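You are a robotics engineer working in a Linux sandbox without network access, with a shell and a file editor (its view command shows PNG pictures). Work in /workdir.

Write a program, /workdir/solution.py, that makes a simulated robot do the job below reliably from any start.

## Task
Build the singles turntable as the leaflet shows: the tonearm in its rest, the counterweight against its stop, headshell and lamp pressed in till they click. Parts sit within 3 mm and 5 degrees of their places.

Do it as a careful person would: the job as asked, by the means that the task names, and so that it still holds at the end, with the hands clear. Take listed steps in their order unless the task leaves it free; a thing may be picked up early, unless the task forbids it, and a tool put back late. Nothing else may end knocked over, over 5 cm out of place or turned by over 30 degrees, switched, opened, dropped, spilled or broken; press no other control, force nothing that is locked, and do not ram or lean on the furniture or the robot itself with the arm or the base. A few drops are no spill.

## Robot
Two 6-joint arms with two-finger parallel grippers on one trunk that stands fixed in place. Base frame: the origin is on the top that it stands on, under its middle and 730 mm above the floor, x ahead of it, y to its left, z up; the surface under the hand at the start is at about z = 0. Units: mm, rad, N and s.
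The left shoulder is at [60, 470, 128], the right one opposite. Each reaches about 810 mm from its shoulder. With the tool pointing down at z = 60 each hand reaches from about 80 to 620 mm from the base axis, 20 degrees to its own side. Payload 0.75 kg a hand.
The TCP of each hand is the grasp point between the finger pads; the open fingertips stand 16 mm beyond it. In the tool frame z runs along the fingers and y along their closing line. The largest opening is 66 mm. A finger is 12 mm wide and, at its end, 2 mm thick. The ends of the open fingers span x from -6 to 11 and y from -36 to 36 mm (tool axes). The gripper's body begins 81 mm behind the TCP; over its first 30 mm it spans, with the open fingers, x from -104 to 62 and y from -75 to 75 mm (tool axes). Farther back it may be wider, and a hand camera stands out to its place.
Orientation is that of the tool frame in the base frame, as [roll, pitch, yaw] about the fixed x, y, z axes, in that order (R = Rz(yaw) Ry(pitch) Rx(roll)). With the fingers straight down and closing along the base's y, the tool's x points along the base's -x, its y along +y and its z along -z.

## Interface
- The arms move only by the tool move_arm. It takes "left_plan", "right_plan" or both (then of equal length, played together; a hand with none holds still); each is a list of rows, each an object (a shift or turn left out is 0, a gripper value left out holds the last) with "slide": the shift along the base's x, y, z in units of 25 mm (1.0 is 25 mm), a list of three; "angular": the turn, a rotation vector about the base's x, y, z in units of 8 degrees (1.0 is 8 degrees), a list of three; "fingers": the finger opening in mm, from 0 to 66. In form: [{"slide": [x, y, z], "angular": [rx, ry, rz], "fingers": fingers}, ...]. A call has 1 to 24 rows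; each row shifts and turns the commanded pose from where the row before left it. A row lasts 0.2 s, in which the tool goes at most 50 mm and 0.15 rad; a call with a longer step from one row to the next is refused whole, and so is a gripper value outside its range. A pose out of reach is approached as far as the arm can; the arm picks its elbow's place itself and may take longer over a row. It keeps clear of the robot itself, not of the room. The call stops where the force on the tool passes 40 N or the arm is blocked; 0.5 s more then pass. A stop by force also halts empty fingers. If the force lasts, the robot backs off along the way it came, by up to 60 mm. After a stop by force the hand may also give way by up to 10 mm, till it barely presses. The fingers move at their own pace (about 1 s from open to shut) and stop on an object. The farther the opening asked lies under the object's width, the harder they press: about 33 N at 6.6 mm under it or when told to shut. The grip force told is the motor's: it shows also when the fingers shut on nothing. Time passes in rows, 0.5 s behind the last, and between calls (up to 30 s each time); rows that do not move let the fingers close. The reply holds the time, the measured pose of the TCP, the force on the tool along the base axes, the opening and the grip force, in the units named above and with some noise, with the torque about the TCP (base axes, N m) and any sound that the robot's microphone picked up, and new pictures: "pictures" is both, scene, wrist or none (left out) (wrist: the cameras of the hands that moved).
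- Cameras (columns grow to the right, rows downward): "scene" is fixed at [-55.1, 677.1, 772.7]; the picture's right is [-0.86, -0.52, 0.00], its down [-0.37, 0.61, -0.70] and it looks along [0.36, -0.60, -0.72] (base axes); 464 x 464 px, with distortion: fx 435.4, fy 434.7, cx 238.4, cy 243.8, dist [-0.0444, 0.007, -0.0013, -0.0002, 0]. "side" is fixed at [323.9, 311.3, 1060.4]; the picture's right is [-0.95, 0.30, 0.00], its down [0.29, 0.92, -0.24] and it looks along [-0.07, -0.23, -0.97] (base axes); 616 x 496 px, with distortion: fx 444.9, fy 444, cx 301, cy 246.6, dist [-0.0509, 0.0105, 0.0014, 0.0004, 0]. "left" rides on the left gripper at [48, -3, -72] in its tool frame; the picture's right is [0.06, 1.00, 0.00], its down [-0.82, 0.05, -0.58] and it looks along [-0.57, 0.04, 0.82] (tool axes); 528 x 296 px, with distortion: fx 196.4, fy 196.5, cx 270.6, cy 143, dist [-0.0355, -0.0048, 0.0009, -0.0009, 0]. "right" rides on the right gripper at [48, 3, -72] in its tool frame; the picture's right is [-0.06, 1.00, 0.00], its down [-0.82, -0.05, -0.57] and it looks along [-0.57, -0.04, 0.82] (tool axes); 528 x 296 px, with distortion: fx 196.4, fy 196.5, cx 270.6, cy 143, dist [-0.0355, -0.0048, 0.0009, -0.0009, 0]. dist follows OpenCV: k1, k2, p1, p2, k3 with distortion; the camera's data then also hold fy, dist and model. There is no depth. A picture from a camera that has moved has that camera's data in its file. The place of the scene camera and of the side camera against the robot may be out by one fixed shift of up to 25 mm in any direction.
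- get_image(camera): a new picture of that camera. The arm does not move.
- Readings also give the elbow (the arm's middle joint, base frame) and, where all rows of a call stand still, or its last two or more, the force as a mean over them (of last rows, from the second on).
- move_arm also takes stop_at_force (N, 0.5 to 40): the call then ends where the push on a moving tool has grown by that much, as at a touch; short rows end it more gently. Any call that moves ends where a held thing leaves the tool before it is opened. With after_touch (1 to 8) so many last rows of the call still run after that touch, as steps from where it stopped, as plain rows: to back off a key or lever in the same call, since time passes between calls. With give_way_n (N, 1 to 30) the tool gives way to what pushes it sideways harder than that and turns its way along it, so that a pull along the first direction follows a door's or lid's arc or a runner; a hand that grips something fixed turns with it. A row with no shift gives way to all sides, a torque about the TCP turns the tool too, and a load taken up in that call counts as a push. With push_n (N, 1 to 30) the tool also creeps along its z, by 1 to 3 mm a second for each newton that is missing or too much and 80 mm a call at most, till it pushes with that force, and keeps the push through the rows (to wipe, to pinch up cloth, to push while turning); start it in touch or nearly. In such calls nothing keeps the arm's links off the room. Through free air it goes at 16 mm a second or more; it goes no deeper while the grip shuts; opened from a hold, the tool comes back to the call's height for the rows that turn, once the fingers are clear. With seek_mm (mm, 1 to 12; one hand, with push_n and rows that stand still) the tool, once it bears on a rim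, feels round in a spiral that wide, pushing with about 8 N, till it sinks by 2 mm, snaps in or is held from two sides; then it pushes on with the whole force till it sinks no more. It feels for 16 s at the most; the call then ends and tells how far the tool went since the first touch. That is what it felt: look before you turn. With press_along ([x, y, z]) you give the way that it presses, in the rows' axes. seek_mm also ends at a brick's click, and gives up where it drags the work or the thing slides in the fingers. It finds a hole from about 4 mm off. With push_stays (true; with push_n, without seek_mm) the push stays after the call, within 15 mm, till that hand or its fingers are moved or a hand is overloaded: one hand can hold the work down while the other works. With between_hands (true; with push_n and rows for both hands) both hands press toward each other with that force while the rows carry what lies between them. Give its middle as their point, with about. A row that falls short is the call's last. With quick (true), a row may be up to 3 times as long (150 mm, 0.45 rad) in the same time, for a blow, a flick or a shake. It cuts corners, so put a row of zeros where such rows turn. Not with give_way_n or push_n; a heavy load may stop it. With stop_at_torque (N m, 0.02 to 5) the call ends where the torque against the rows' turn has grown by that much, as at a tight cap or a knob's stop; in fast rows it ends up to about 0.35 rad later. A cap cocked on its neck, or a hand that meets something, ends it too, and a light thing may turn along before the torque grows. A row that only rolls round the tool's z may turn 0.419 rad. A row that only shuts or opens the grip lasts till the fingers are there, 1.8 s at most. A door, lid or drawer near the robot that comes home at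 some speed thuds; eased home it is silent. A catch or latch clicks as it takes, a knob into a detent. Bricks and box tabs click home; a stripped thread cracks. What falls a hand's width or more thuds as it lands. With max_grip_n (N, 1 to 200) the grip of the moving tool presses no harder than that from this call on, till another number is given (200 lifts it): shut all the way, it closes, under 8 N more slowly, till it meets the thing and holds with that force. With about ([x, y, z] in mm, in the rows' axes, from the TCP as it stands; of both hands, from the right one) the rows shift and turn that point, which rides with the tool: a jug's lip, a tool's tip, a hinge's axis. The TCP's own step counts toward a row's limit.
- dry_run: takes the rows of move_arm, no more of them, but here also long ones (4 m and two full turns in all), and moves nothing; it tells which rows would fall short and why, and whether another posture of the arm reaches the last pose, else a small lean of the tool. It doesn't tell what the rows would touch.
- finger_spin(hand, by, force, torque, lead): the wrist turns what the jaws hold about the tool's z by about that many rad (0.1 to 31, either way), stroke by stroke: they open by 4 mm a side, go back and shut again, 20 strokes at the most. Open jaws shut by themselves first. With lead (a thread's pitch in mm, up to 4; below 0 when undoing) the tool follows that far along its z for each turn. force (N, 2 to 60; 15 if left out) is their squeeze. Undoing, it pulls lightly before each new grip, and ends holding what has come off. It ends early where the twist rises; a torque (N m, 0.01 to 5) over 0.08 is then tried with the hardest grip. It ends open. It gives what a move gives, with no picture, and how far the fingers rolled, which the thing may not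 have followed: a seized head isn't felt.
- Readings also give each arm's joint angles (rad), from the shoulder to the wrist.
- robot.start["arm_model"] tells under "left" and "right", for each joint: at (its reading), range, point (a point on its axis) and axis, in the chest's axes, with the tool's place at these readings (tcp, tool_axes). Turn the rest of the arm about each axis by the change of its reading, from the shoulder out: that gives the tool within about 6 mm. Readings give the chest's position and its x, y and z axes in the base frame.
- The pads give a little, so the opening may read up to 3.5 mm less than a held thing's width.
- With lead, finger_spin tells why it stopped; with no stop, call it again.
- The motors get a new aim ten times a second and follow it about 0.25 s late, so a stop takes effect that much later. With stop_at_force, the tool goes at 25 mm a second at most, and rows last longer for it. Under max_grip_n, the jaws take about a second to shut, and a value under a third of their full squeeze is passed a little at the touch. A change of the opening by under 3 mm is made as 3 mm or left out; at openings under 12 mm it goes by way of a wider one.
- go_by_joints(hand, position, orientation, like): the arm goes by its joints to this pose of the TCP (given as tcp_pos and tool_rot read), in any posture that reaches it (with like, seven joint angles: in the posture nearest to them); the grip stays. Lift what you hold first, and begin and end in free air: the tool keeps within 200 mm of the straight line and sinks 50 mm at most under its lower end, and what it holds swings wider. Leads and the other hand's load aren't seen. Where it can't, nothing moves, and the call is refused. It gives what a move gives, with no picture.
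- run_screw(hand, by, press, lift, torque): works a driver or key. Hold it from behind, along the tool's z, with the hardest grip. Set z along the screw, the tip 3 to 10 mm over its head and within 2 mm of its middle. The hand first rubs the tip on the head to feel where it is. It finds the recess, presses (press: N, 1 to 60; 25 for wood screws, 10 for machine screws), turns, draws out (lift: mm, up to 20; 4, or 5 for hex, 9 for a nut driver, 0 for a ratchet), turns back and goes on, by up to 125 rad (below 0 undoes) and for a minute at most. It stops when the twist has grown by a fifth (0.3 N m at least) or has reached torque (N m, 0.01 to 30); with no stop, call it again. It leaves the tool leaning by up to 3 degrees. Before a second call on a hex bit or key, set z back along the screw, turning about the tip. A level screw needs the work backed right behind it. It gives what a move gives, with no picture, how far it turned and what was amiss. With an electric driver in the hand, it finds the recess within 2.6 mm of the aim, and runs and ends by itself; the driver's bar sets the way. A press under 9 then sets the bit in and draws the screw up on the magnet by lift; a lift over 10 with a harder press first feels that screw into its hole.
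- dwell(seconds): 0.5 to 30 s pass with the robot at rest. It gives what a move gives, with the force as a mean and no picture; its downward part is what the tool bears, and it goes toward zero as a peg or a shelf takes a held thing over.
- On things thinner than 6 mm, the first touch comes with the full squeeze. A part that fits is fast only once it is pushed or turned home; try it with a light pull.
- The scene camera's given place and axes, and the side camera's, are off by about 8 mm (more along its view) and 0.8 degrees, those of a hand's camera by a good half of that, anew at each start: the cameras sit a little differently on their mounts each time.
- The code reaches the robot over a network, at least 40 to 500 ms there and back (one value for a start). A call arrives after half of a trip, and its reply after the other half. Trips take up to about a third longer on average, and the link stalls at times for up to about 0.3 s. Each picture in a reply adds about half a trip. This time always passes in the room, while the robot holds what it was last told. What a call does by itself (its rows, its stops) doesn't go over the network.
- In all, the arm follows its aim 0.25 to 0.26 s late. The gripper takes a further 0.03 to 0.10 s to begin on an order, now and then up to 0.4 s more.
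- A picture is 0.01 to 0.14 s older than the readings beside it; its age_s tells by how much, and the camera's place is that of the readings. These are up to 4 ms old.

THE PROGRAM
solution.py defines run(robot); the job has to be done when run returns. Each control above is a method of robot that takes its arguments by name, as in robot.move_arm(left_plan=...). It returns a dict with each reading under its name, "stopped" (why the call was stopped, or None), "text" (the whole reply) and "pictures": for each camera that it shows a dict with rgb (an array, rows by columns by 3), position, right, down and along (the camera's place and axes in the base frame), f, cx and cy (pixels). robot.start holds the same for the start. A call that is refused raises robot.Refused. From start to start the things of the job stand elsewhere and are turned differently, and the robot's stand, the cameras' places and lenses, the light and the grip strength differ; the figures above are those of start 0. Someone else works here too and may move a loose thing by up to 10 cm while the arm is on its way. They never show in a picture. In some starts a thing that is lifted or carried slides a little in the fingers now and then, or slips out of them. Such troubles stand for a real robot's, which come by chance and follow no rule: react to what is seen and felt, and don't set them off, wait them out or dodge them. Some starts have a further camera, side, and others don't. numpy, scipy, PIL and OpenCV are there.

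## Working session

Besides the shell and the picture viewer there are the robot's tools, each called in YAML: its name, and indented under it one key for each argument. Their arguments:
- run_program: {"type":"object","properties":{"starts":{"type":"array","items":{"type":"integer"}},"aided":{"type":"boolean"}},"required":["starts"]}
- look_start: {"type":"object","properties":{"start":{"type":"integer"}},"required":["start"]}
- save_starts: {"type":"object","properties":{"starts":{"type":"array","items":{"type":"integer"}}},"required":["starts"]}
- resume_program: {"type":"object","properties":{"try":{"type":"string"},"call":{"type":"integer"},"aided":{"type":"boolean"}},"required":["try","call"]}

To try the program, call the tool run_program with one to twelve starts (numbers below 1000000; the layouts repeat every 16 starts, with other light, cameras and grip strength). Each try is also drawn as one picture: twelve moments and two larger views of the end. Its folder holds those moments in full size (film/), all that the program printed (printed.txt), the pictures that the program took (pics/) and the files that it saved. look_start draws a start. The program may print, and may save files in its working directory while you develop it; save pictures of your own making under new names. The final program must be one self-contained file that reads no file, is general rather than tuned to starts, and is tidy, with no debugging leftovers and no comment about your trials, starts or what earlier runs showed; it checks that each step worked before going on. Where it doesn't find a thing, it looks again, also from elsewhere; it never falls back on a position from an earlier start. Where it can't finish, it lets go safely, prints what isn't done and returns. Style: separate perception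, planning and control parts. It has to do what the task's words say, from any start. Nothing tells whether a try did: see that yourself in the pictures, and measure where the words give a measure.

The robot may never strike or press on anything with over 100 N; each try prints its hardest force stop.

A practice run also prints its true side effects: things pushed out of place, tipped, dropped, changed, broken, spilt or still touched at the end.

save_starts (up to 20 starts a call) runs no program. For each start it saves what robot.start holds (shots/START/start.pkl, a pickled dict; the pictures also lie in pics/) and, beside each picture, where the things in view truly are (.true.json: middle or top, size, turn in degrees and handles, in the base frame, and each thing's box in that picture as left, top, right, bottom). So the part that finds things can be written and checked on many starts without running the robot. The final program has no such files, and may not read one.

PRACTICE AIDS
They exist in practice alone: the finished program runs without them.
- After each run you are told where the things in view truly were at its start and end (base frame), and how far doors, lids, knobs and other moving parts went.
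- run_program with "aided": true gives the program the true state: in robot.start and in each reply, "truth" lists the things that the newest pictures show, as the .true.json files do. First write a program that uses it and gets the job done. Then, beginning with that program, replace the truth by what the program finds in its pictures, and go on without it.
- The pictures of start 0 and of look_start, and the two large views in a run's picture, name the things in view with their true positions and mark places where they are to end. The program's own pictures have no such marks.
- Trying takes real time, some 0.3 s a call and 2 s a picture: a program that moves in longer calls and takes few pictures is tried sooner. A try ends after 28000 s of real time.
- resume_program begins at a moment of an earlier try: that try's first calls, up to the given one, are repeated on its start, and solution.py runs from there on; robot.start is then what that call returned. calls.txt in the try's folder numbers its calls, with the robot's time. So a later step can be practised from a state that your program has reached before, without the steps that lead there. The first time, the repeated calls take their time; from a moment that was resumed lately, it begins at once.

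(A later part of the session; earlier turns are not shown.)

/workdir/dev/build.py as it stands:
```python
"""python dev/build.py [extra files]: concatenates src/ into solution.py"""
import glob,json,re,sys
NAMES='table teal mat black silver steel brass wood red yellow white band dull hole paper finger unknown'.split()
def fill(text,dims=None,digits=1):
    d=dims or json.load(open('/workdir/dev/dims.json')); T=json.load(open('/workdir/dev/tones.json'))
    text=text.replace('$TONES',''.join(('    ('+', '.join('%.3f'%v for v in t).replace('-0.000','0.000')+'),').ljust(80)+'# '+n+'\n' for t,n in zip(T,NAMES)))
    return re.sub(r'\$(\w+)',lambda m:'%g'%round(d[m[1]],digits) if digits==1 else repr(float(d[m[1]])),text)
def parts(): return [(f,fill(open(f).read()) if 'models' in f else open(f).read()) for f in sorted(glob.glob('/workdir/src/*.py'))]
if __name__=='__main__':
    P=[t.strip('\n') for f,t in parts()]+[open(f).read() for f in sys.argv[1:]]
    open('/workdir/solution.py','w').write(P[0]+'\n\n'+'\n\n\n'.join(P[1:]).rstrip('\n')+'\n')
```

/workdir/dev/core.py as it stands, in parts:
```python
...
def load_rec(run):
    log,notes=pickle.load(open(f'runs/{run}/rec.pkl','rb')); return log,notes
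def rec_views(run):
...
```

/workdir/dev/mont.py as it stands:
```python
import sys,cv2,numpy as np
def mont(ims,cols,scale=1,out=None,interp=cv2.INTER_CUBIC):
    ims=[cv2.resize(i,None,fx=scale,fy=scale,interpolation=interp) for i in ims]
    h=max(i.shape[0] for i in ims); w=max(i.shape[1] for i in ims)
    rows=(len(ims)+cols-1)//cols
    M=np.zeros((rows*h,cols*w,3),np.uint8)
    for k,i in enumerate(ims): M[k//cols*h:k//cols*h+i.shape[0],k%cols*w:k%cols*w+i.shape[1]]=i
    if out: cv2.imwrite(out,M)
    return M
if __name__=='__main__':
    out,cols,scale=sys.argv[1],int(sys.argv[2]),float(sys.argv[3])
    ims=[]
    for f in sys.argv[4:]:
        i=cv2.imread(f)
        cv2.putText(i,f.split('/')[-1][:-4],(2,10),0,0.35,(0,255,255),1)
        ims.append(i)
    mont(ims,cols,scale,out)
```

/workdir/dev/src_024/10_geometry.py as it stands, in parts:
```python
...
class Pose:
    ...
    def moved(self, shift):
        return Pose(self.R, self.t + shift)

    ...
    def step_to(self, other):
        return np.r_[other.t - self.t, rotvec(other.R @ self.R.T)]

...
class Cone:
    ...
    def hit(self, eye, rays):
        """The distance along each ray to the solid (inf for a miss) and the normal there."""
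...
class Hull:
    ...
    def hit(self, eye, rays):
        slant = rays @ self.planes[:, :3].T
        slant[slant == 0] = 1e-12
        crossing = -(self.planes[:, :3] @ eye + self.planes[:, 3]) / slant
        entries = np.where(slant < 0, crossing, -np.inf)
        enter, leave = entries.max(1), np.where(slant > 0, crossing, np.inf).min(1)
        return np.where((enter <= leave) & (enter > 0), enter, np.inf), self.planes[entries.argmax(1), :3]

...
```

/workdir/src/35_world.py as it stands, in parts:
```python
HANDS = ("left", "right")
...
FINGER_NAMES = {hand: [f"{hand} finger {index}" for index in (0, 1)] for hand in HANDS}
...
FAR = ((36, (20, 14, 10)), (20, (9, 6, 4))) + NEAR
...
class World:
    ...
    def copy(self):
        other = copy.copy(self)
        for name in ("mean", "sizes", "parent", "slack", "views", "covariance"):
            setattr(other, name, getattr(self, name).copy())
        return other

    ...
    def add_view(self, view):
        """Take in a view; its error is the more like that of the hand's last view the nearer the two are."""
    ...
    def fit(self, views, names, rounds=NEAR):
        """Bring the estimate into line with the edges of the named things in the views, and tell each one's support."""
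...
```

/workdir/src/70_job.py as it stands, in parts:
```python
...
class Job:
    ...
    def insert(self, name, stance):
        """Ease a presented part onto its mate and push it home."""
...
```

View /workdir/pics/m.png

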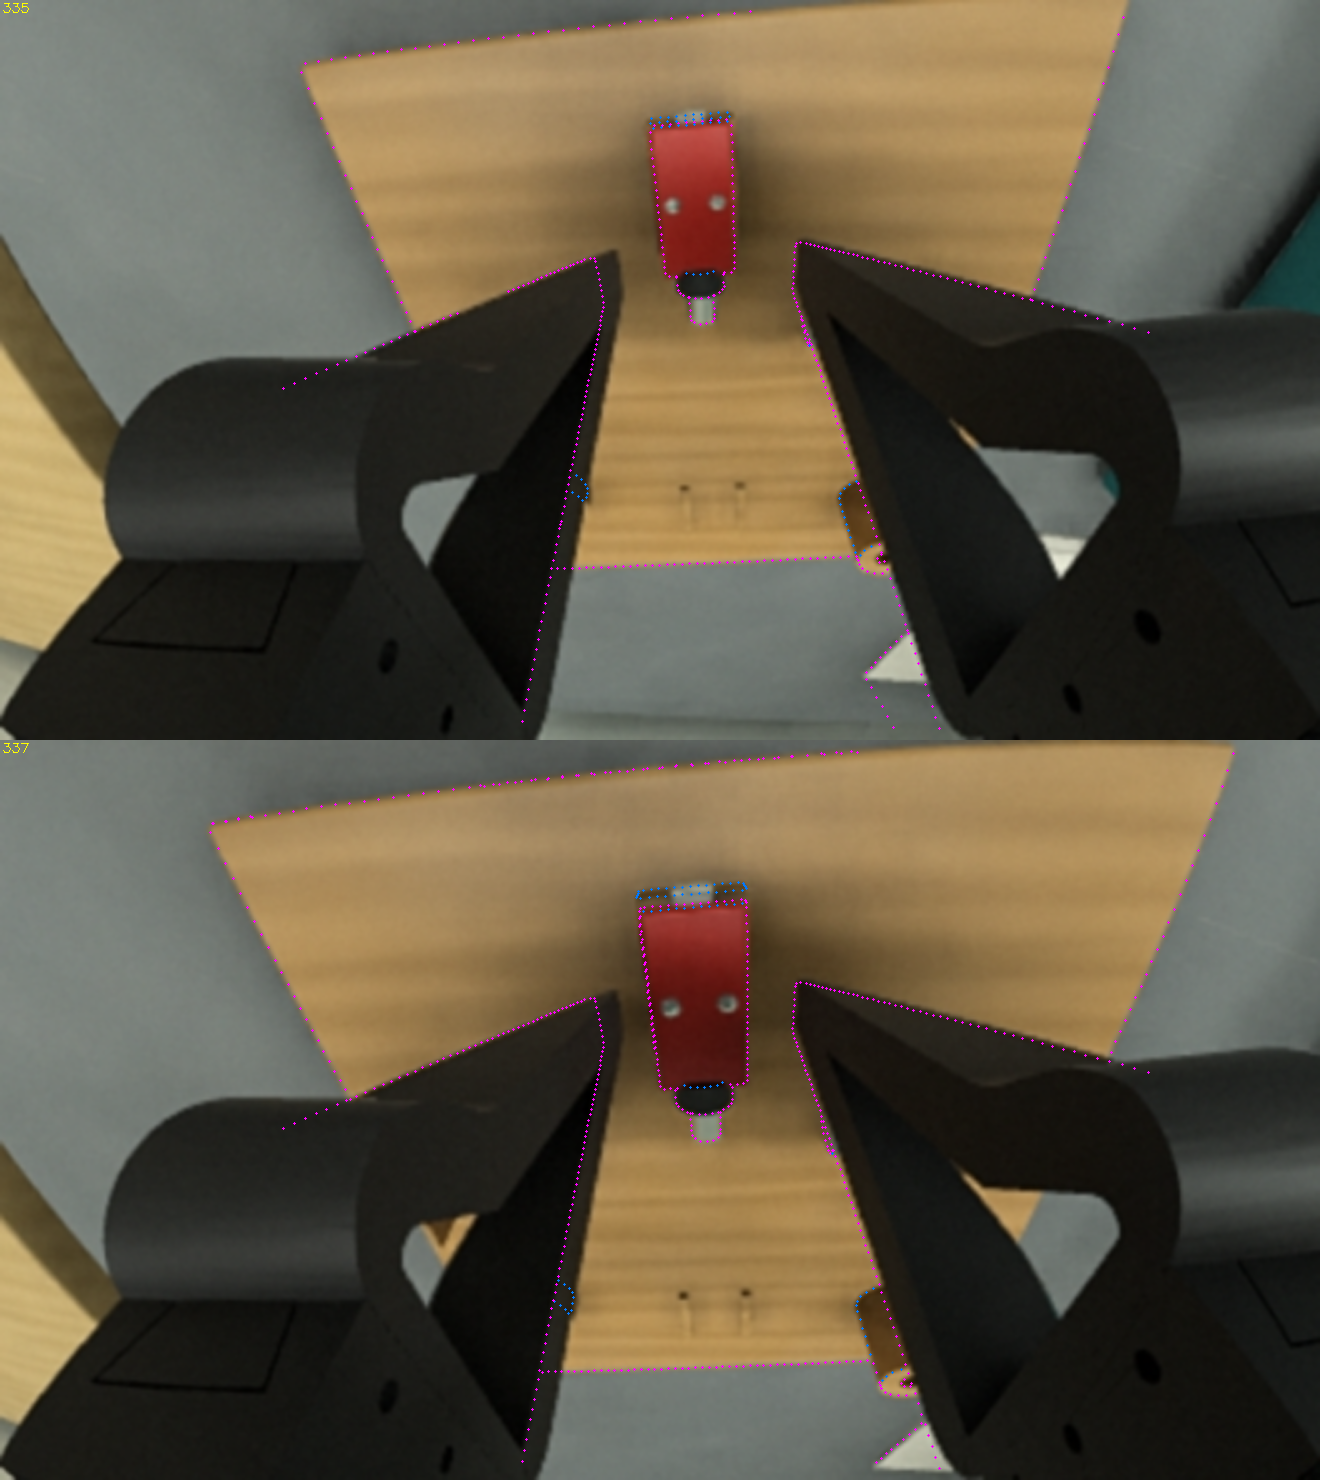

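```bash
cd /workdir; cat src/30_camera.py
```

```text
# ======================================================================================
# Perception
# ======================================================================================

class Picture:
    """One camera picture with its lens; pixels are (column, row)."""

    def __init__(self, data):
        self.smooth = cv2.GaussianBlur(np.asarray(data["rgb"], np.float32), (0, 0), 0.6)
        self.size = np.array(self.smooth.shape[1::-1])
        self.focal = np.array([data["f"], data.get("fy", data["f"])], float)
        self.middle = np.array([data["cx"], data["cy"]], float)
        self.distortion = np.array(data.get("dist", np.zeros(5)), float)
        self.told = Pose(Rotation.from_matrix(np.c_[data["right"], data["down"], data["along"]]).as_matrix(),
                         data["position"])
        self.cast = np.zeros(3)

    def _distort(self, p):
        k1, k2, p1, p2, k3 = self.distortion
        x, y = p[..., 0], p[..., 1]
        r2 = np.minimum(x * x + y * y, 3.2)
        gain = 1 + r2 * (k1 + r2 * (k2 + r2 * k3))
        return np.stack([x * gain + 2 * p1 * x * y + p2 * (r2 + 2 * x * x),
                         y * gain + p1 * (r2 + 2 * y * y) + 2 * p2 * x * y], -1)

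    def project(self, points):
        """Pixels of points in the camera's frame."""
        return self._distort(points[..., :2] / np.maximum(points[..., 2:], 1.0)) * self.focal + self.middle

    def rays(self, pixels):
        """Unit rays in the camera's frame."""
        seen = (np.asarray(pixels, float) - self.middle) / self.focal
        p = seen.copy()
        for _ in range(8):
            p += seen - self._distort(p)
        return unit(np.concatenate([p, np.ones_like(p[..., :1])], -1))

    def holds(self, pixels, margin=0):
        return np.all((pixels >= margin) & (pixels <= self.size - 1 - margin), -1)

    def sample(self, pixels):
        grid = np.asarray(pixels, np.float32).reshape(len(pixels), -1, 2)
        colours = cv2.remap(self.smooth, grid, None, cv2.INTER_CUBIC, borderMode=cv2.BORDER_REPLICATE)
        return colours.reshape(np.shape(pixels)[:-1] + (3,))

    def tones(self, colours):
        """Lightness, red against green and yellow against blue, on a log scale and free of the cast."""
        r, g, b = np.moveaxis(np.log(np.maximum(colours, 0) + 14), -1, 0)
        return np.stack([(r + g + b) / 3, r - g, (r + g) / 2 - b], -1) - self.cast


@dataclass
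class Hits:
    distance: np.ndarray
    owner: np.ndarray       # the index of the thing that a ray meets, -1 for the table
    material: np.ndarray
    normal: np.ndarray


def cast(things, eye, rays):
    """Follow rays from the eye to the first of the things, given as (solids, pose), or to the table."""
    hits = Hits(np.where(rays[:, 2] < -0.02, -eye[2] / np.minimum(rays[:, 2], -0.02), 1e4), np.full(len(rays), -1),
                np.full(len(rays), TABLE), np.tile(Z, (len(rays), 1)))
    for index, (solids, pose) in enumerate(things):
        origin, local = pose.inv(eye), rays @ pose.R
        for solid in solids:
            offset = solid.centre - origin
            clear = offset @ offset - solid.reach ** 2
            near = np.flatnonzero(local @ offset > np.sqrt(clear)) if clear > 0 else np.arange(len(rays))
            if len(near):
                distance, normal = solid.hit(origin, local[near])
                first = distance < hits.distance[near]
                near = near[first]
                hits.distance[near], hits.owner[near], hits.material[near] = distance[first], index, solid.material
                hits.normal[near] = normal[first] @ pose.R.T
    return hits


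def likeness(tones, material):
    """The log likelihood of tones under a material (or an array of them), 0 at its best."""
    miss = np.einsum("...ij,...j->...i", TONE_WHITENING[material], tones - TONE_MEAN[material])
    return -4 * np.log1p((miss ** 2).sum(-1) / 5)


def measure_cast(picture, things, camera):
    """Set the picture's exposure and colour cast from the large surfaces that it should show."""
    pixels = np.mgrid[4:picture.size[0]:9, 4:picture.size[1]:9].reshape(2, -1).T
    hits = cast(things, camera.t, picture.rays(pixels) @ camera.R.T)
    plain = np.isin(hits.material, (TABLE, TEAL, MAT, WOOD)) & (hits.distance < 3 * camera.t[2] + 150)
    if plain.sum() > 30:
        picture.cast = np.zeros(3)
        miss = picture.tones(picture.sample(pixels[plain])) - TONE_MEAN[hits.material[plain]]
        estimate = np.median(miss, 0)
        for _ in range(5):
            weights = np.exp(-0.5 * (((miss - estimate) / (0.3, 0.08, 0.08)) ** 2).sum(1)) + 1e-9
            estimate = weights @ miss / weights.sum()
        picture.cast = np.clip(estimate, (-0.9, -0.25, -0.3), (0.9, 0.25, 0.3))


class Edges:
    """The visible edge points of some things, each with the edges in the picture that may belong to it."""

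    CANDIDATES = 4

    def __init__(self, picture, things, camera, wanted, search, spacing=3.5):
        self.picture = picture
        self._collect(things, camera, wanted, spacing)
        if len(self.owner):
            self._keep_visible(things, camera)
        if len(self.owner):
            self._search(int(np.ceil(search)))

    def _select(self, keep):
        for name, value in vars(self).items():
            if isinstance(value, np.ndarray):
                setattr(self, name, value[keep])

    def _collect(self, things, camera, wanted, spacing):
        picture, rows = self.picture, [np.zeros((0, 19))]
        for index in wanted:
            solids, pose = things[index]
            seen = camera.inv @ pose
            eye = seen.inv.t
            for number, solid in enumerate(solids):
                centre = seen(solid.centre)
                if solid.trust == 0 or centre[2] + solid.reach < 0.45 * np.linalg.norm(centre):
                    continue
                distance = max(np.linalg.norm(centre) - 0.4 * solid.reach, 60)
                keys, tangents = solid.outline(eye, spacing * distance / picture.focal[0] * (1 + solid.reach / 120))
                local = solid.at(keys)
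                points = seen(local)
                pixels = picture.project(points)
                along = picture.project(points + 0.05 * tangents @ seen.R.T) - pixels
                good = picture.holds(pixels, 4) & (points[:, 2] > 15)
                good &= np.linalg.norm(along, axis=1) * points[:, 2] > 0.01 * picture.focal[0]
                label = np.tile([index, number, solid.trust], (len(keys), 1))
                rows.append(np.c_[label, keys, local, pose(local), points, pixels, unit(along)][good])
        rows = np.vstack(rows)
        self.owner, self.solid, self.trust = rows[:, 0].astype(int), rows[:, 1].astype(int), rows[:, 2]
        self.keys, self.local, self.world, self.seen = rows[:, 3:6], rows[:, 6:9], rows[:, 9:12], rows[:, 12:15]
        self.pixel, self.normal = rows[:, 15:17], rows[:, 17:19] @ [[0, 1], [-1, 0]]

    def _keep_visible(self, things, camera):
        depth = cast(things, camera.t, unit(self.world - camera.t)).distance
        self._select(depth > np.linalg.norm(self.seen, axis=1) - 0.6)
        if not len(self.owner):
            return
        offsets = np.array([-2.6, -0.6, 0.6, 2.6])
        beside = self.pixel[:, None] + offsets[:, None] * self.normal[:, None]
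        hits = cast(things, camera.t, self.picture.rays(beside.reshape(-1, 2)) @ camera.R.T)
        material, depth = hits.material.reshape(-1, 4), hits.distance.reshape(-1, 4)
        normal = hits.normal.reshape(-1, 4, 3)
        self.sides = material[:, 1:3]
        contrast = self.sides[:, 0] != self.sides[:, 1]
        folded = (normal[:, 1] * normal[:, 2]).sum(1) < 0.8
        stepped = np.abs(depth[:, 1] - depth[:, 2]) > 0.1 * depth[:, 1]
        narrow = (material[:, 0] != material[:, 1]) | (material[:, 2] != material[:, 3])
        self.trust = self.trust * np.where(contrast, 1, 0.3) * np.where(narrow, 0.3, 1)
        self._select((contrast | folded | stepped) & (material != UNKNOWN).all(1) & (self.sides != FINGER).any(1))

    def _search(self, search):
        """Find the strongest changes of colour along each point's normal that have the right colours on both sides.

        An edge may lie in shadow: then it is fainter, and both of its sides are darker alike.
        """
        offsets = np.arange(-search - 3, search + 3.1, 0.5)
        line = self.pixel[:, None] + offsets[:, None] * self.normal[:, None]
        along = (self.normal @ [[0, -1], [1, 0]])[:, None]
        colours = sum(self.picture.sample(line + k * along) for k in (-1, 0, 1)) / 3
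        change = colours[:, 7:-5] - colours[:, 5:-7]
        lightness = change.mean(-1, keepdims=True)
        strength = np.sqrt(lightness[..., 0] ** 2 + 4 * ((change - lightness) ** 2).mean(-1))
        strength *= 100 / np.clip(colours[:, 6:-6].mean(-1) + 20, 40, 100)
        tones = self.picture.tones(colours)
        before, after = tones[:, 2:-10], tones[:, 10:-2]
        first, second = self.sides[:, :1], self.sides[:, 1:]
        shadow = np.clip(0.4 * (before + after - TONE_MEAN[first] - TONE_MEAN[second]), -1, 0) * [1, 0, 0]
        fit = [likeness(side - shadow, material) for side in (before, after) for material in (first, second)]
        plausible = np.exp(0.2 * (np.minimum(fit[0] + 5, 0) + np.minimum(fit[3] + 5, 0)))
        polarity = 1 / (1 + np.exp(np.clip(fit[1] + fit[2] - fit[0] - fit[3], -20, 20) / 2))
        score = strength ** 2 / (strength ** 2 + 7 ** 2) * plausible * np.minimum(1.4 * polarity, 1)
        left, middle, right = strength[:, :-2], strength[:, 1:-1], strength[:, 2:]
        peak = (middle > left) & (middle >= right) & self.picture.holds(line[:, 7:-7], 1)
        score = np.where(peak, score[:, 1:-1] * (middle / (strength.max(1, keepdims=True) + 1e-6)) ** 0.3, 0)
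        place = offsets[7:-7] + 0.25 * (left - right) / np.minimum(left + right - 2 * middle, -1e-6)
        best = np.argsort(-score, 1)[:, :self.CANDIDATES]
        self.score = np.take_along_axis(score, best, 1)
        self.offset = np.where(self.score > 0, np.take_along_axis(place, best, 1), 0)

    def slopes(self, camera):
        """How far each point moves along its normal, in pixels, per mm that it moves in the world."""
        steps = self.picture.project(self.seen[:, None] + 0.01 * np.eye(3)) - self.pixel[:, None]
        return np.einsum("nij,nj->ni", steps, self.normal) @ camera.R.T / 0.01

    def assign(self, expected, blur):
        """Given how far each point is thought to be off: how far its edge lies, and how sure that match is."""
        weights = self.score * np.exp(-0.5 * ((self.offset - expected[:, None]) / np.reshape(blur, (-1, 1))) ** 2)
        total = weights.sum(1)
        return (weights ** 2 * self.offset).sum(1) / ((weights ** 2).sum(1) + 1e-30), total / (total + 0.15)
```

```bash
cd /workdir; export OMP_NUM_THREADS=1 OPENBLAS_NUM_THREADS=1; cat > dev/q2.py <<'E'
import sys; sys.path.insert(0,'/workdir/dev')
from core import *
sw={}
for run in sorted(os.listdir('runs')):
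    if not run.startswith(('021','022','023','024','028')) or not os.path.exists(f'runs/{run}/rec.pkl'): continue
    log,_=load_rec(run); n=[i for i,l in enumerate(log) if l[0]=='get_image'][7]
    sw[run]=log[:n+1]
pickle.dump(sw,open('dev/sweeps.pkl','wb')); print(len(sw))
E
python dev/q2.py; cat > dev/q3.py <<'E'
import sys; sys.path.insert(0,'/workdir/dev')
import core
from core import *
sw=pickle.load(open('dev/sweeps.pkl','rb')); core.load_rec=lambda r:(sw[r],0)
FN=sum(FINGER_NAMES.values(),[])
if __name__=='__main__':
  for run in sw:
    W,V=rec_views(run); m0={h:W.mean[h,'mount'] for h in HANDS}
    for v in V: W.add_view(v)
    s=W.fit(V,FN,FAR[1:])
    print(run,*[f"| {h[0]} {m0[h].step_to(W.mean[h,'mount'])[:3]} {np.degrees(m0[h].step_to(W.mean[h,'mount'])[3:])} {s[FINGER_NAMES[h][0]].share:.2f} {s[FINGER_NAMES[h][1]].share:.2f}" for h in HANDS[::-1]],flush=True)
E
time python dev/q3.py
```

```text
56
021_start0 | r [ 3.59 -1.55  3.72] [ 0.31 -0.52  0.14] 0.64 0.76 | l [-0.88 -3.85 -5.62] [-0.37  0.09  0.28] 0.72 0.70
021_start1 | r [-7.33  0.21 12.74] [ 0.19 -0.06  0.21] 0.51 0.36 | l [-5.82 -3.5   1.  ] [-0.35 -0.48 -0.32] 0.55 0.80
021_start10 | r [-1.76 -3.76 -6.26] [0.05 0.   0.13] 0.74 0.50 | l [ 2.82 -1.15  5.58] [-0.43 -0.42  0.63] 0.47 0.64
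021_start11 | r [-4.25  0.04 -5.34] [ 0.22 -0.13 -0.18] 0.73 0.49 | l [-5.37 -0.02  3.94] [-0.3  -0.47  0.31] 0.57 0.81
021_start14 | r [-2.06 -4.82  3.  ] [0.3  0.13 0.18] 0.60 0.77 | l [-4.19  2.84  8.73] [-0.19 -0.02  0.16] 0.73 0.64
021_start15 | r [ 0.97  4.28 -1.2 ] [ 0.26 -0.12 -0.39] 0.73 0.54 | l [-0.44  0.55 -2.03] [-0.27 -0.11  0.69] 0.70 0.75
021_start3 | r [ 3.53  0.8  -5.12] [-0.3  -0.41 -0.23] 0.70 0.74 | l [ 0.44 -1.24 -0.08] [ 0.01 -0.35 -0.66] 0.70 0.67
021_start5 | r [-3.53 -4.03  2.15] [0.27 0.19 0.2 ] 0.58 0.78 | l [-0.08 -2.79 -3.36] [ 0.21 -0.34 -0.53] 0.76 0.66
021_start7 | r [-5.99 -2.    4.53] [0.09 0.03 0.1 ] 0.75 0.61 | l [-7.01 -1.55  7.68] [-0.07  0.43 -0.36] 0.61 0.76
021_start9 | r [-1.04  2.67  2.28] [ 0.37 -0.24  0.68] 0.77 0.56 | l [ 1.    6.26 -2.56] [-0.29  0.17 -0.04] 0.74 0.71
022_start0 | r [ 3.59 -1.58  3.71] [ 0.3  -0.52  0.13] 0.64 0.76 | l [-0.88 -3.86 -5.62] [-0.39  0.09  0.28] 0.71 0.71
022_start1 | r [-7.3   0.19 13.  ] [ 0.18 -0.1   0.2 ] 0.52 0.36 | l [-5.82 -3.51  1.08] [-0.36 -0.49 -0.31] 0.54 0.80
022_start10 | r [-1.76 -3.72 -6.25] [ 0.07 -0.    0.14] 0.75 0.50 | l [ 2.88 -1.34  5.6 ] [-0.51 -0.48  0.56] 0.47 0.64
022_start11 | r [-4.25  0.04 -5.34] [ 0.22 -0.13 -0.18] 0.73 0.48 | l [-5.35 -0.03  3.94] [-0.31 -0.48  0.31] 0.56 0.81
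022_start12 | r [ 5.12  0.39 -8.47] [ 0.17 -0.25 -0.09] 0.60 0.71 | l [ 3.73 -1.98 -2.87] [-0.35  0.21  0.32] 0.77 0.63
022_start14 | r [-2.04 -4.8   3.01] [0.31 0.11 0.19] 0.60 0.77 | l [-4.2   2.84  8.73] [-0.2  -0.01  0.17] 0.73 0.64
022_start2 | r [ 2.    2.59 -2.23] [-0.29  0.07  0.21] 0.77 0.60 | l [-8.68 -0.52  7.92] [-0.43  0.2  -0.17] 0.75 0.82
022_start3 | r [ 3.55  0.8  -5.14] [-0.3  -0.43 -0.23] 0.70 0.73 | l [ 0.43 -1.23 -0.09] [ 0.02 -0.34 -0.65] 0.70 0.67
022_start5 | r [-3.53 -4.01  2.16] [0.28 0.19 0.2 ] 0.58 0.79 | l [-0.05 -2.76 -3.39] [ 0.22 -0.36 -0.52] 0.75 0.65
022_start6 | r [-0.28 -1.98  0.13] [-0.12 -0.53  0.15] 0.80 0.54 | l [ 6.87  2.97 -2.18] [-0.02  0.04 -0.1 ] 0.62 0.73
023_start100 | r [-0.66  0.78 -2.03] [-0.3  -0.69 -0.01] 0.75 0.60 | l [-9.15 -0.17  9.65] [-0.31  0.21 -0.33] 0.72 0.76
023_start101 | r [ 1.3   6.01 -0.94] [-0.23  0.1  -0.05] 0.64 0.81 | l [0.39 0.76 0.51] [-0.16 -0.19 -0.07] 0.76 0.65
023_start103 | r [-3.24 -0.8  -1.19] [ 0.01 -0.38 -0.02] 0.73 0.58 | l [ 1.68 -1.05 -1.93] [-0.21 -0.13 -0.02] 0.62 0.75
023_start104 | r [-6.07  0.91  6.05] [ 0.05 -0.18 -0.09] 0.65 0.82 | l [-3.94  0.97 -5.67] [-0.36 -0.04 -0.26] 0.76 0.66
023_start105 | r [-4.45  3.24 -4.73] [ 0.11 -0.26 -0.35] 0.75 0.51 | l [-1.5 -0.6  2.9] [-0.17 -0.03 -0.43] 0.68 0.79
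023_start106 | r [-3.8  -0.51  9.01] [-0.07 -0.21  0.27] 0.76 0.57 | l [-6.82  0.8  12.84] [-0.97  0.13 -0.14] 0.54 0.82
023_start109 | r [-4.38  0.91 -2.09] [-0.03  0.11  0.06] 0.69 0.72 | l [-3.04  0.6  -1.1 ] [-0.34  0.54 -0.3 ] 0.78 0.80
023_start110 | r [-2.54 -0.14  5.08] [-0.04 -0.01  0.14] 0.62 0.78 | l [ 2.56  2.16 -1.42] [-0.13  0.03  0.21] 0.71 0.59
023_start111 | r [ 5.8  -0.56  0.14] [-0.   -0.31  0.19] 0.71 0.60 | l [ 0.01 -3.44  1.19] [-0.16 -0.07  0.08] 0.65 0.80
023_start97 | r [-4.85 -2.41  5.27] [-0.4  -0.31  0.38] 0.80 0.53 | l [-0.9   0.33  3.29] [-0.29 -0.12  0.17] 0.53 0.79
023_start98 | r [-2.26  0.98  1.5 ] [ 0.12 -0.41 -0.22] 0.75 0.63 | l [ 4.54  1.19 -2.58] [-0.11 -0.62  0.24] 0.71 0.78
023_start99 | r [ 0.27 -4.52 -1.94] [ 0.32 -0.08 -0.36] 0.67 0.73 | l [ 2.71  0.23 -1.96] [-0.42  0.14  0.35] 0.71 0.63
024_start112 | r [  0.84  -1.08 -10.62] [-0.12 -0.   -0.12] 0.57 0.76 | l [ 5.23 -0.9  -1.13] [-0.17 -0.26 -0.21] 0.73 0.69
024_start113 | r [-4.36 -1.48  5.9 ] [ 0.14 -0.31  0.25] 0.81 0.51 | l [ 7.29  2.11 -8.14] [-0.26 -0.11 -0.3 ] 0.52 0.75
024_start114 | r [ 0.35  0.23 -0.15] [-0.17 -0.61  0.86] 0.77 0.64 | l [-0.71  1.03  2.85] [-0.42 -0.11  0.68] 0.72 0.80
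024_start115 | r [-1.92 -2.13 -2.29] [ 0.2  -0.73  0.  ] 0.69 0.72 | l [-2.74  0.02 -2.28] [ 0.07  0.08 -0.23] 0.15 0.47
024_start117 | r [ 2.52  1.06 -2.07] [ 0.12 -0.64 -0.2 ] 0.58 0.82 | l [-2.84  3.08  3.71] [-1.   -0.29 -0.04] 0.77 0.64
024_start118 | r [0.14 0.46 8.13] [ 0.33 -0.22  0.02] 0.81 0.51 | l [-4.44 -1.87  4.43] [ 0.1   0.   -0.08] 0.61 0.79
024_start119 | r [-0.58 -6.17 -0.96] [ 0.4  -0.05  0.07] 0.73 0.63 | l [-6.37 -0.56  1.5 ] [-0.2  -0.31 -0.01] 0.62 0.78
024_start122 | r [-2.9   0.18 -1.54] [ 0.02 -0.01  0.1 ] 0.76 0.51 | l [-2.19 -2.12  2.45] [-0.35 -0.03 -0.09] 0.52 0.81
024_start123 | r [-7.9  -1.48  3.41] [-0.22  0.36  0.25] 0.63 0.21 | l [0.1  0.37 1.29] [-0.01 -0.16 -0.29] 0.54 0.81
024_start124 | r [-1.93  1.91  1.33] [ 0.12 -0.1  -0.38] 0.65 0.71 | l [-0.39 -2.93  4.7 ] [-0.24 -0.31 -0.31] 0.76 0.67
024_start125 | r [ 0.11 -6.72 -0.75] [-0.14 -0.32  0.16] 0.63 0.67 | l [-3.94  2.08  0.34] [-0.43 -0.39 -0.09] 0.78 0.79
024_start126 | r [-6.31  1.37  8.59] [-0.01 -0.54 -0.07] 0.66 0.76 | l [-1.37 -0.92 -5.43] [-0.53 -0.2  -0.06] 0.76 0.66
028_start128 | r [-6.09  3.79 -1.5 ] [-0.21 -0.01 -0.01] 0.68 0.75 | l [-6.94 -2.7   7.29] [-0.75 -0.18 -0.18] 0.73 0.72
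028_start129 | r [ 2.73 -3.   -2.4 ] [-0.28 -0.08  0.37] 0.78 0.52 | l [ 4.53  0.63 -5.87] [-0.24 -0.34  0.37] 0.51 0.79
028_start131 | r [-7.04  3.18  3.8 ] [-0.05 -0.11  0.04] 0.72 0.71 | l [ 5.44 -2.71 -0.76] [-0.29  0.   -0.1 ] 0.68 0.65
028_start133 | r [-4.05 -3.73  1.89] [-0.2  -0.36  0.91] 0.41 0.56 | l [ 3.15 -1.6  -9.14] [-0.09 -0.33  0.02] 0.76 0.64
028_start134 | r [-2.7  -4.22 -5.81] [-0.03  0.01 -0.17] 0.79 0.51 | l [-2.61 -0.96 -2.65] [-0.16  0.31  0.34] 0.60 0.78
028_start135 | r [-2.64 -0.2  11.48] [-0.45 -0.3   0.07] 0.74 0.60 | l [-1.27 -1.93  2.57] [-0.42  0.22 -0.01] 0.63 0.77
028_start136 | r [-5.05 -0.89  5.37] [0.37 0.1  0.13] 0.61 0.80 | l [ 1.55  0.21 -0.86] [-0.27  0.11 -0.4 ] 0.74 0.67
028_start137 | r [-0.93  0.9   1.86] [ 0.   -0.17 -0.06] 0.75 0.58 | l [-2.46  0.07 -1.69] [-0.36 -0.38  0.41] 0.67 0.78
028_start138 | r [-2.22  0.2  -0.41] [-0.29 -0.06 -0.37] 0.77 0.52 | l [-0.42 -0.83  2.78] [-0.05  0.03 -0.04] 0.48 0.82
028_start139 | r [ 0.51 -0.73 -6.14] [0.21 0.03 0.41] 0.76 0.49 | l [-2.46  3.58  1.49] [ 0.13 -0.14  0.1 ] 0.58 0.82
028_start140 | r [ 4.81 -2.   -1.12] [ 0.04 -0.22  0.08] 0.62 0.74 | l [ 1.07 -2.97 -2.16] [-0.23  0.09 -0.09] 0.77 0.66
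028_start143 | r [ 1.98  4.16 -4.6 ] [-0.35 -0.27  0.54] 0.73 0.53 | l [ 1.53 -1.58  7.63] [-0.08 -0.02 -0.05] 0.66 0.77
real	0m29.586s
user	0m29.070s
sys	0m0.247s
```

```bash
cd /workdir; export OMP_NUM_THREADS=1 OPENBLAS_NUM_THREADS=1; cat > dev/q4.py <<'E'
import sys; sys.path.insert(0,'/workdir/dev')
from q3 import *
offs=[np.zeros(3)]+[7*s*a for a in np.eye(3) for s in (-1,1)]+[5*np.array(c) for c in itertools.product((-1,1),repeat=3)]
runs=[r for r in sw if not r.startswith('022')][int(sys.argv[1])::2]
for run in runs:
    W,V=rec_views(run)
    for v in V: W.add_view(v)
    for h in HANDS:
        vs=[v for v in V if v.hand==h]; res=[]
        for rounds in (FAR,FAR[1:]):
          for o in offs:
            T=W.copy(); T.mean[h,'mount']=T.mean[h,'mount'].moved(o); s=T.fit(vs,FINGER_NAMES[h],rounds)
            res.append((sum(x.matched for x in s.values()),T.mean[h,'mount'].t-W.mean[h,'mount'].t))
        b=max(res,key=lambda r:r[0]); hit=''.join('x' if np.linalg.norm(r[1]-b[1])<1.2 else '.' for r in res)
        other=max([r[0] for r in res if np.linalg.norm(r[1]-b[1])>2]+[0])
        print(run,h[0],f'{b[0]:.0f} {other:.0f}',b[1],hit[:15],hit[15:],flush=True)
E
(python dev/q4.py 0 > /tmp/q40.txt &  python dev/q4.py 1 > /tmp/q41.txt; wait); sort /tmp/q40.txt /tmp/q41.txt
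```

```text
021_start0 l 412 358 [-0.89 -3.85 -5.62] xxxxxxxxxxxxxxx xx.x.xxxx..x...
021_start0 r 397 268 [ 3.59 -1.5   3.69] xxxxxxxxxxxxxxx x.xx.xx.x..xxxx
021_start1 l 411 336 [-5.82 -3.53  0.97] xxxxxxxxxxxx.x. xx...x.xxx.....
021_start1 r 378 251 [-8.82 -0.59  5.32] xx.xxxxxxxxx.x. .x...x.xxxx....
021_start10 l 364 327 [ 4.99 -4.44 -2.34] .....x.x...x.x. ...........x...
021_start10 r 381 288 [-1.75 -3.79 -6.24] xxxxxxxxxxxxxx. xx.x.x.xx..x...
021_start11 l 416 334 [-5.38 -0.02  3.91] xxxxxxxxxxxxxxx xx...x.xxx.....
021_start11 r 370 336 [-4.25 -0.   -5.35] xx.xxxxxxxxx.x. xx...x...xx....
021_start14 l 392 255 [-4.19  2.87  8.76] xxxxxxxxxxxxxxx xx..xxxxxxx..x.
021_start14 r 398 285 [-2.07 -4.8   3.01] xxxxxxxxxxxxxxx x..x.xxxx..x...
021_start15 l 432 354 [-0.43  0.51 -2.  ] xxxxxxxxxxxxxxx xx.xxxxxxx.x.x.
021_start15 r 376 309 [ 0.97  4.27 -1.15] xxxxxxxxxxxxxxx x.x.xxx..xx..xx
021_start3 l 406 330 [ 0.44 -1.28 -0.08] xxxxxxxxxxxxxxx xxxx.xxxx..x.xx
021_start3 r 406 338 [ 3.53  0.75 -5.09] xxxxxxxxxxxxxxx xxx.xxx..x.xxxx
021_start5 l 407 329 [-0.08 -2.77 -3.34] xxxxxxxxxxxxxxx xx.x.xxxx..x...
021_start5 r 400 274 [-3.53 -4.04  2.13] xxxxxxxxxxxxxxx xx.x.xxxx..x...
021_start7 l 405 229 [-7.02 -1.52  7.66] xxxxxxxxxxxxxxx xx.x.x.xxxx....
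021_start7 r 401 240 [-5.99 -2.    4.54] xxxxxxxxxxxxxxx xx.x.xxxxxx....
021_start9 l 435 279 [ 1.01  6.28 -2.52] xxxxxxxxxxxxxxx x.x.xxx..xx..xx
021_start9 r 400 323 [-1.03  2.71  2.29] xxxxxxxxxxxxxxx xxx.xxx..xxx.xx
023_start100 l 426 229 [-9.15 -0.17  9.64] xxxxxxxxxxxxxxx xx...x.xxxx....
023_start100 r 411 356 [-0.67  0.75 -2.06] xxxxxxxxxxxxxxx xx..xxx..xxx.x.
023_start101 l 415 277 [0.39 0.71 0.5 ] xxxxxxxxxxxxxxx xxxxxxxx.xxxxxx
023_start101 r 410 285 [ 1.3   6.01 -0.94] xxxxxxxxxxxxxxx x.x.xxx..xx..xx
023_start103 l 402 337 [ 1.68 -1.06 -1.95] xxxxxxxxxxxxxxx x.xx.xxxx..x.x.
023_start103 r 402 341 [-3.23 -0.82 -1.23] xxxxxxxxxxxxxxx xx..xxxx.xxx...
023_start104 l 421 326 [-3.94  0.97 -5.67] xxxxxxxxxxxx.x. xx..xx.x.xx....
023_start104 r 421 223 [-6.08  0.89  6.06] xxxxxxxxxxxxxxx xx..xxxxxxx..x.
023_start105 l 439 286 [-1.5  -0.59  2.9 ] xxxxxxxxxxxxxxx xx.xxxxxxxxx.x.
023_start105 r 378 346 [-4.46  3.28 -4.73] xx.xxxxxxxxx.x. xx..xx...xx....
023_start106 l 392 322 [-6.82  0.78 12.85] xxxxxxxxxxxxxxx xx...xx.xxx....
023_start106 r 390 247 [-3.8  -0.51  8.99] xxxxxxxxxxxxxxx xxxxxxxxxxx..x.
023_start109 l 475 289 [-3.05  0.63 -1.13] xxxxxxxxxxxxxxx xx.xxxxxxxxx.x.
023_start109 r 417 333 [-4.38  0.91 -2.1 ] xxxxxxxxxxxx.xx xx..xxxx.xx..x.
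023_start110 l 377 278 [ 2.55  2.18 -1.4 ] xxxxxxxxxxxxxxx x.xxxxx..xxxxxx
023_start110 r 397 277 [-2.55 -0.14  5.05] xxxxxxxxxxxxxxx xxxxxxxxxx.x.xx
023_start111 l 426 340 [ 0.01 -3.42  1.18] xxxxxxxxxxxxxxx xxxx.xxxx..xx..
023_start111 r 369 301 [ 5.85 -0.48  0.12] xxxxxxxxxxxxxxx x.x..xx....xxxx
023_start97 l 399 218 [-0.89  0.28  3.29] xxxxxxxxxxxxxxx xxxxxxxxxxxx.xx
023_start97 r 405 230 [-4.84 -2.38  5.3 ] xxxxxxxxxxxxxxx xx.x.xxxxxxx...
023_start98 l 421 333 [ 4.53  1.18 -2.51] xxxxxxxxxxxxxxx x.xxxxx....xxxx
023_start98 r 417 325 [-2.27  1.01  1.5 ] xxxxxxxxxxxxxxx xx.xxxxx.xx..x.
023_start99 l 386 319 [ 2.72  0.26 -1.93] xxxxxxxxxxxxxxx x.xx.xx....xxxx
023_start99 r 422 296 [ 0.27 -4.54 -1.93] xxxxxxxxxxxxxxx xxxx.xxxx..xx..
024_start112 l 400 310 [ 5.23 -0.89 -1.15] xxxxxxxxxxxxxxx x.xx.xx....xxxx
024_start112 r 377 328 [  0.84  -1.12 -10.63] xxxxxxxxxxxxxxx xx.x.xxx...x.x.
024_start113 l 363 329 [ 7.3   2.06 -8.16] xxxxxxxxxxxxxxx x.x..xx....x.xx
024_start113 r 402 246 [-4.36 -1.45  5.91] xxxxxxxxxxxxxxx xx.xxxxxxxxx...
024_start114 l 456 269 [-0.71  1.04  2.81] xxxxxxxxxxxxxxx xxxxxxxxxxxx.xx
024_start114 r 421 343 [ 0.34  0.21 -0.16] xxxxxxxxxxxxxxx xxx.xxxx.x.xxxx
024_start115 l 424 292 [-8.85  4.02  1.96] xx.xxxxxxxxx.x. .x.......xx....
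024_start115 r 425 313 [-1.93 -2.15 -2.33] xxxxxxxxxxxxxxx xx.x.xxxxx.x...
024_start117 l 416 283 [-2.84  3.08  3.75] xxxxxxxxxxxxxxx xx..xxx..xx..x.
024_start117 r 397 326 [ 2.52  1.03 -2.05] xxxxxxxxxxxxxxx xxxx.xxx...xxxx
024_start118 l 417 333 [-4.45 -1.84  4.39] xxxxxxxxxxxxxxx xx.x.xxxxx.x...
024_start118 r 389 291 [0.15 0.42 8.16] xxxxxxxxxxxxxxx x.x.xxx...xxxxx
024_start119 l 424 276 [-6.38 -0.57  1.51] xxxxxxxxxxxx.x. xx...x.xxxx....
024_start119 r 423 295 [-0.59 -6.19 -0.96] xxxxxxxxxxxxxxx x..x.xxxx..xx..
024_start122 l 405 337 [-2.18 -2.15  2.42] xxxxxxxxxxxxxxx x..x.xxxx..x...
024_start122 r 389 319 [-2.91  0.15 -1.57] xxxxxxxxxxxxxxx xx..xxxx.xxx.x.
024_start123 l 407 324 [0.12 0.38 1.24] xxxxxxxxxxxxxxx xxxxxxxxx..x.x.
024_start123 r 383 266 [-9.5  -3.7   9.34] xx.xxxxxxxxx.x. .x.....xx......
024_start124 l 413 289 [-0.37 -2.91  4.68] xxxxxxxxxxxxxxx xxxx.xxxx..xx..
024_start124 r 399 314 [-1.92  1.9   1.35] xxxxxxxxxxxxxxx xxx.xxxx.xx..x.
024_start125 l 477 326 [-3.96  2.05  0.32] xxxxxxxxxxxxxxx xx..xx.x.xx....
024_start125 r 392 319 [ 0.09 -6.75 -0.79] xxxxxxxxxxxxxxx x..x.x.xx..xx..
024_start126 l 417 340 [-1.4  -0.96 -5.47] xxxxxxxxxxxxxxx xx.xxxxxxx.x.x.
024_start126 r 406 234 [-6.31  1.35  8.59] xxxxxxxxxxxxxxx xx..xxx.xxx..x.
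028_start128 l 424 287 [-6.93 -2.69  7.3 ] xxxxxxxxxxxxxxx xx.x.x.xx.x....
028_start128 r 413 328 [-6.09  3.82 -1.51] xx.xxxxxxxxx.x. xx..xx...xx....
028_start129 l 377 340 [ 4.52  0.64 -5.88] xxxxxxxxxxxxxxx x.x..xx....xxxx
028_start129 r 387 327 [ 2.72 -3.   -2.37] xxxxxxxxxxxxxxx x.x..xx....xxxx
028_start131 l 370 304 [ 5.47 -2.67 -0.77] xxxxxxxxxxxxxxx x.xx.xx....xxxx
028_start131 r 418 319 [-7.04  3.18  3.79] xxxxxxxxxxxx.xx xx..xx...xx....
028_start133 l 385 346 [ 3.16 -1.64 -9.1 ] xxxxxxxxxxxxxxx xx.x.xxx...x.x.
028_start133 r 392 313 [-1.73 -6.36 -5.55] xxxxxxxxxxxxxxx ...x.x.xx..x...
028_start134 l 423 352 [-2.6  -0.96 -2.61] xxxxxxxxxxxxxxx xx.x.xxxx..x.x.
028_start134 r 403 357 [-2.7  -4.18 -5.83] xxxxxxxx.xxx.x. xx.x.x.x.......
028_start135 l 418 325 [-1.28 -1.91  2.59] xxxxxxxxxxxxxxx xxxxxxxxx..x.x.
028_start135 r 385 237 [-2.65 -0.24 11.47] xxxxxxxxxxxxxxx xxx.xxxxxxx..xx
028_start136 l 411 315 [ 1.55  0.22 -0.83] xxxxxxxxxxxxxxx xxxxxxxx.x.xxxx
028_start136 r 409 265 [-5.06 -0.86  5.37] xxxxxxxxxxxxxxx xx.x.xxxxxxx...
028_start137 l 438 344 [-2.46  0.04 -1.7 ] xxxxxxxxxxxxxxx xx.xxxxxxx...x.
028_start137 r 396 318 [-0.92  0.94  1.89] xxxxxxxxxxxxxxx xxxxxxxx.xxxxxx
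028_start138 l 396 324 [-0.42 -0.8   2.75] xxxxxxxxxxxxxxx x.xx.xxxx..x.x.
028_start138 r 395 327 [-2.22  0.24 -0.41] xxxxxxxxxxxxxxx xx..xxx..xx..x.
028_start139 l 430 231 [-2.49  3.63  1.5 ] xxxxxxxxxxxxxxx xx..xxxxxxx..x.
028_start139 r 379 346 [ 0.54 -0.68 -6.09] xxxxxx.x.xxxxxx x....xx....x.x.
028_start140 l 413 316 [ 1.08 -2.94 -2.16] xxxxxxxxxxxxxxx xxxx.xxxx..xx..
028_start140 r 381 301 [ 4.82 -2.06 -1.08] xxxxxxxxxxxxxxx x.xx.xx....xxxx
028_start143 l 410 305 [ 1.52 -1.55  7.62] xxxxxxxxxxxxxxx x.xx.xx.x..xxxx
028_start143 r 368 328 [ 1.98  4.2  -4.6 ] xxxxxxxxxxxxxxx x.x.xxx..xx..xx
```

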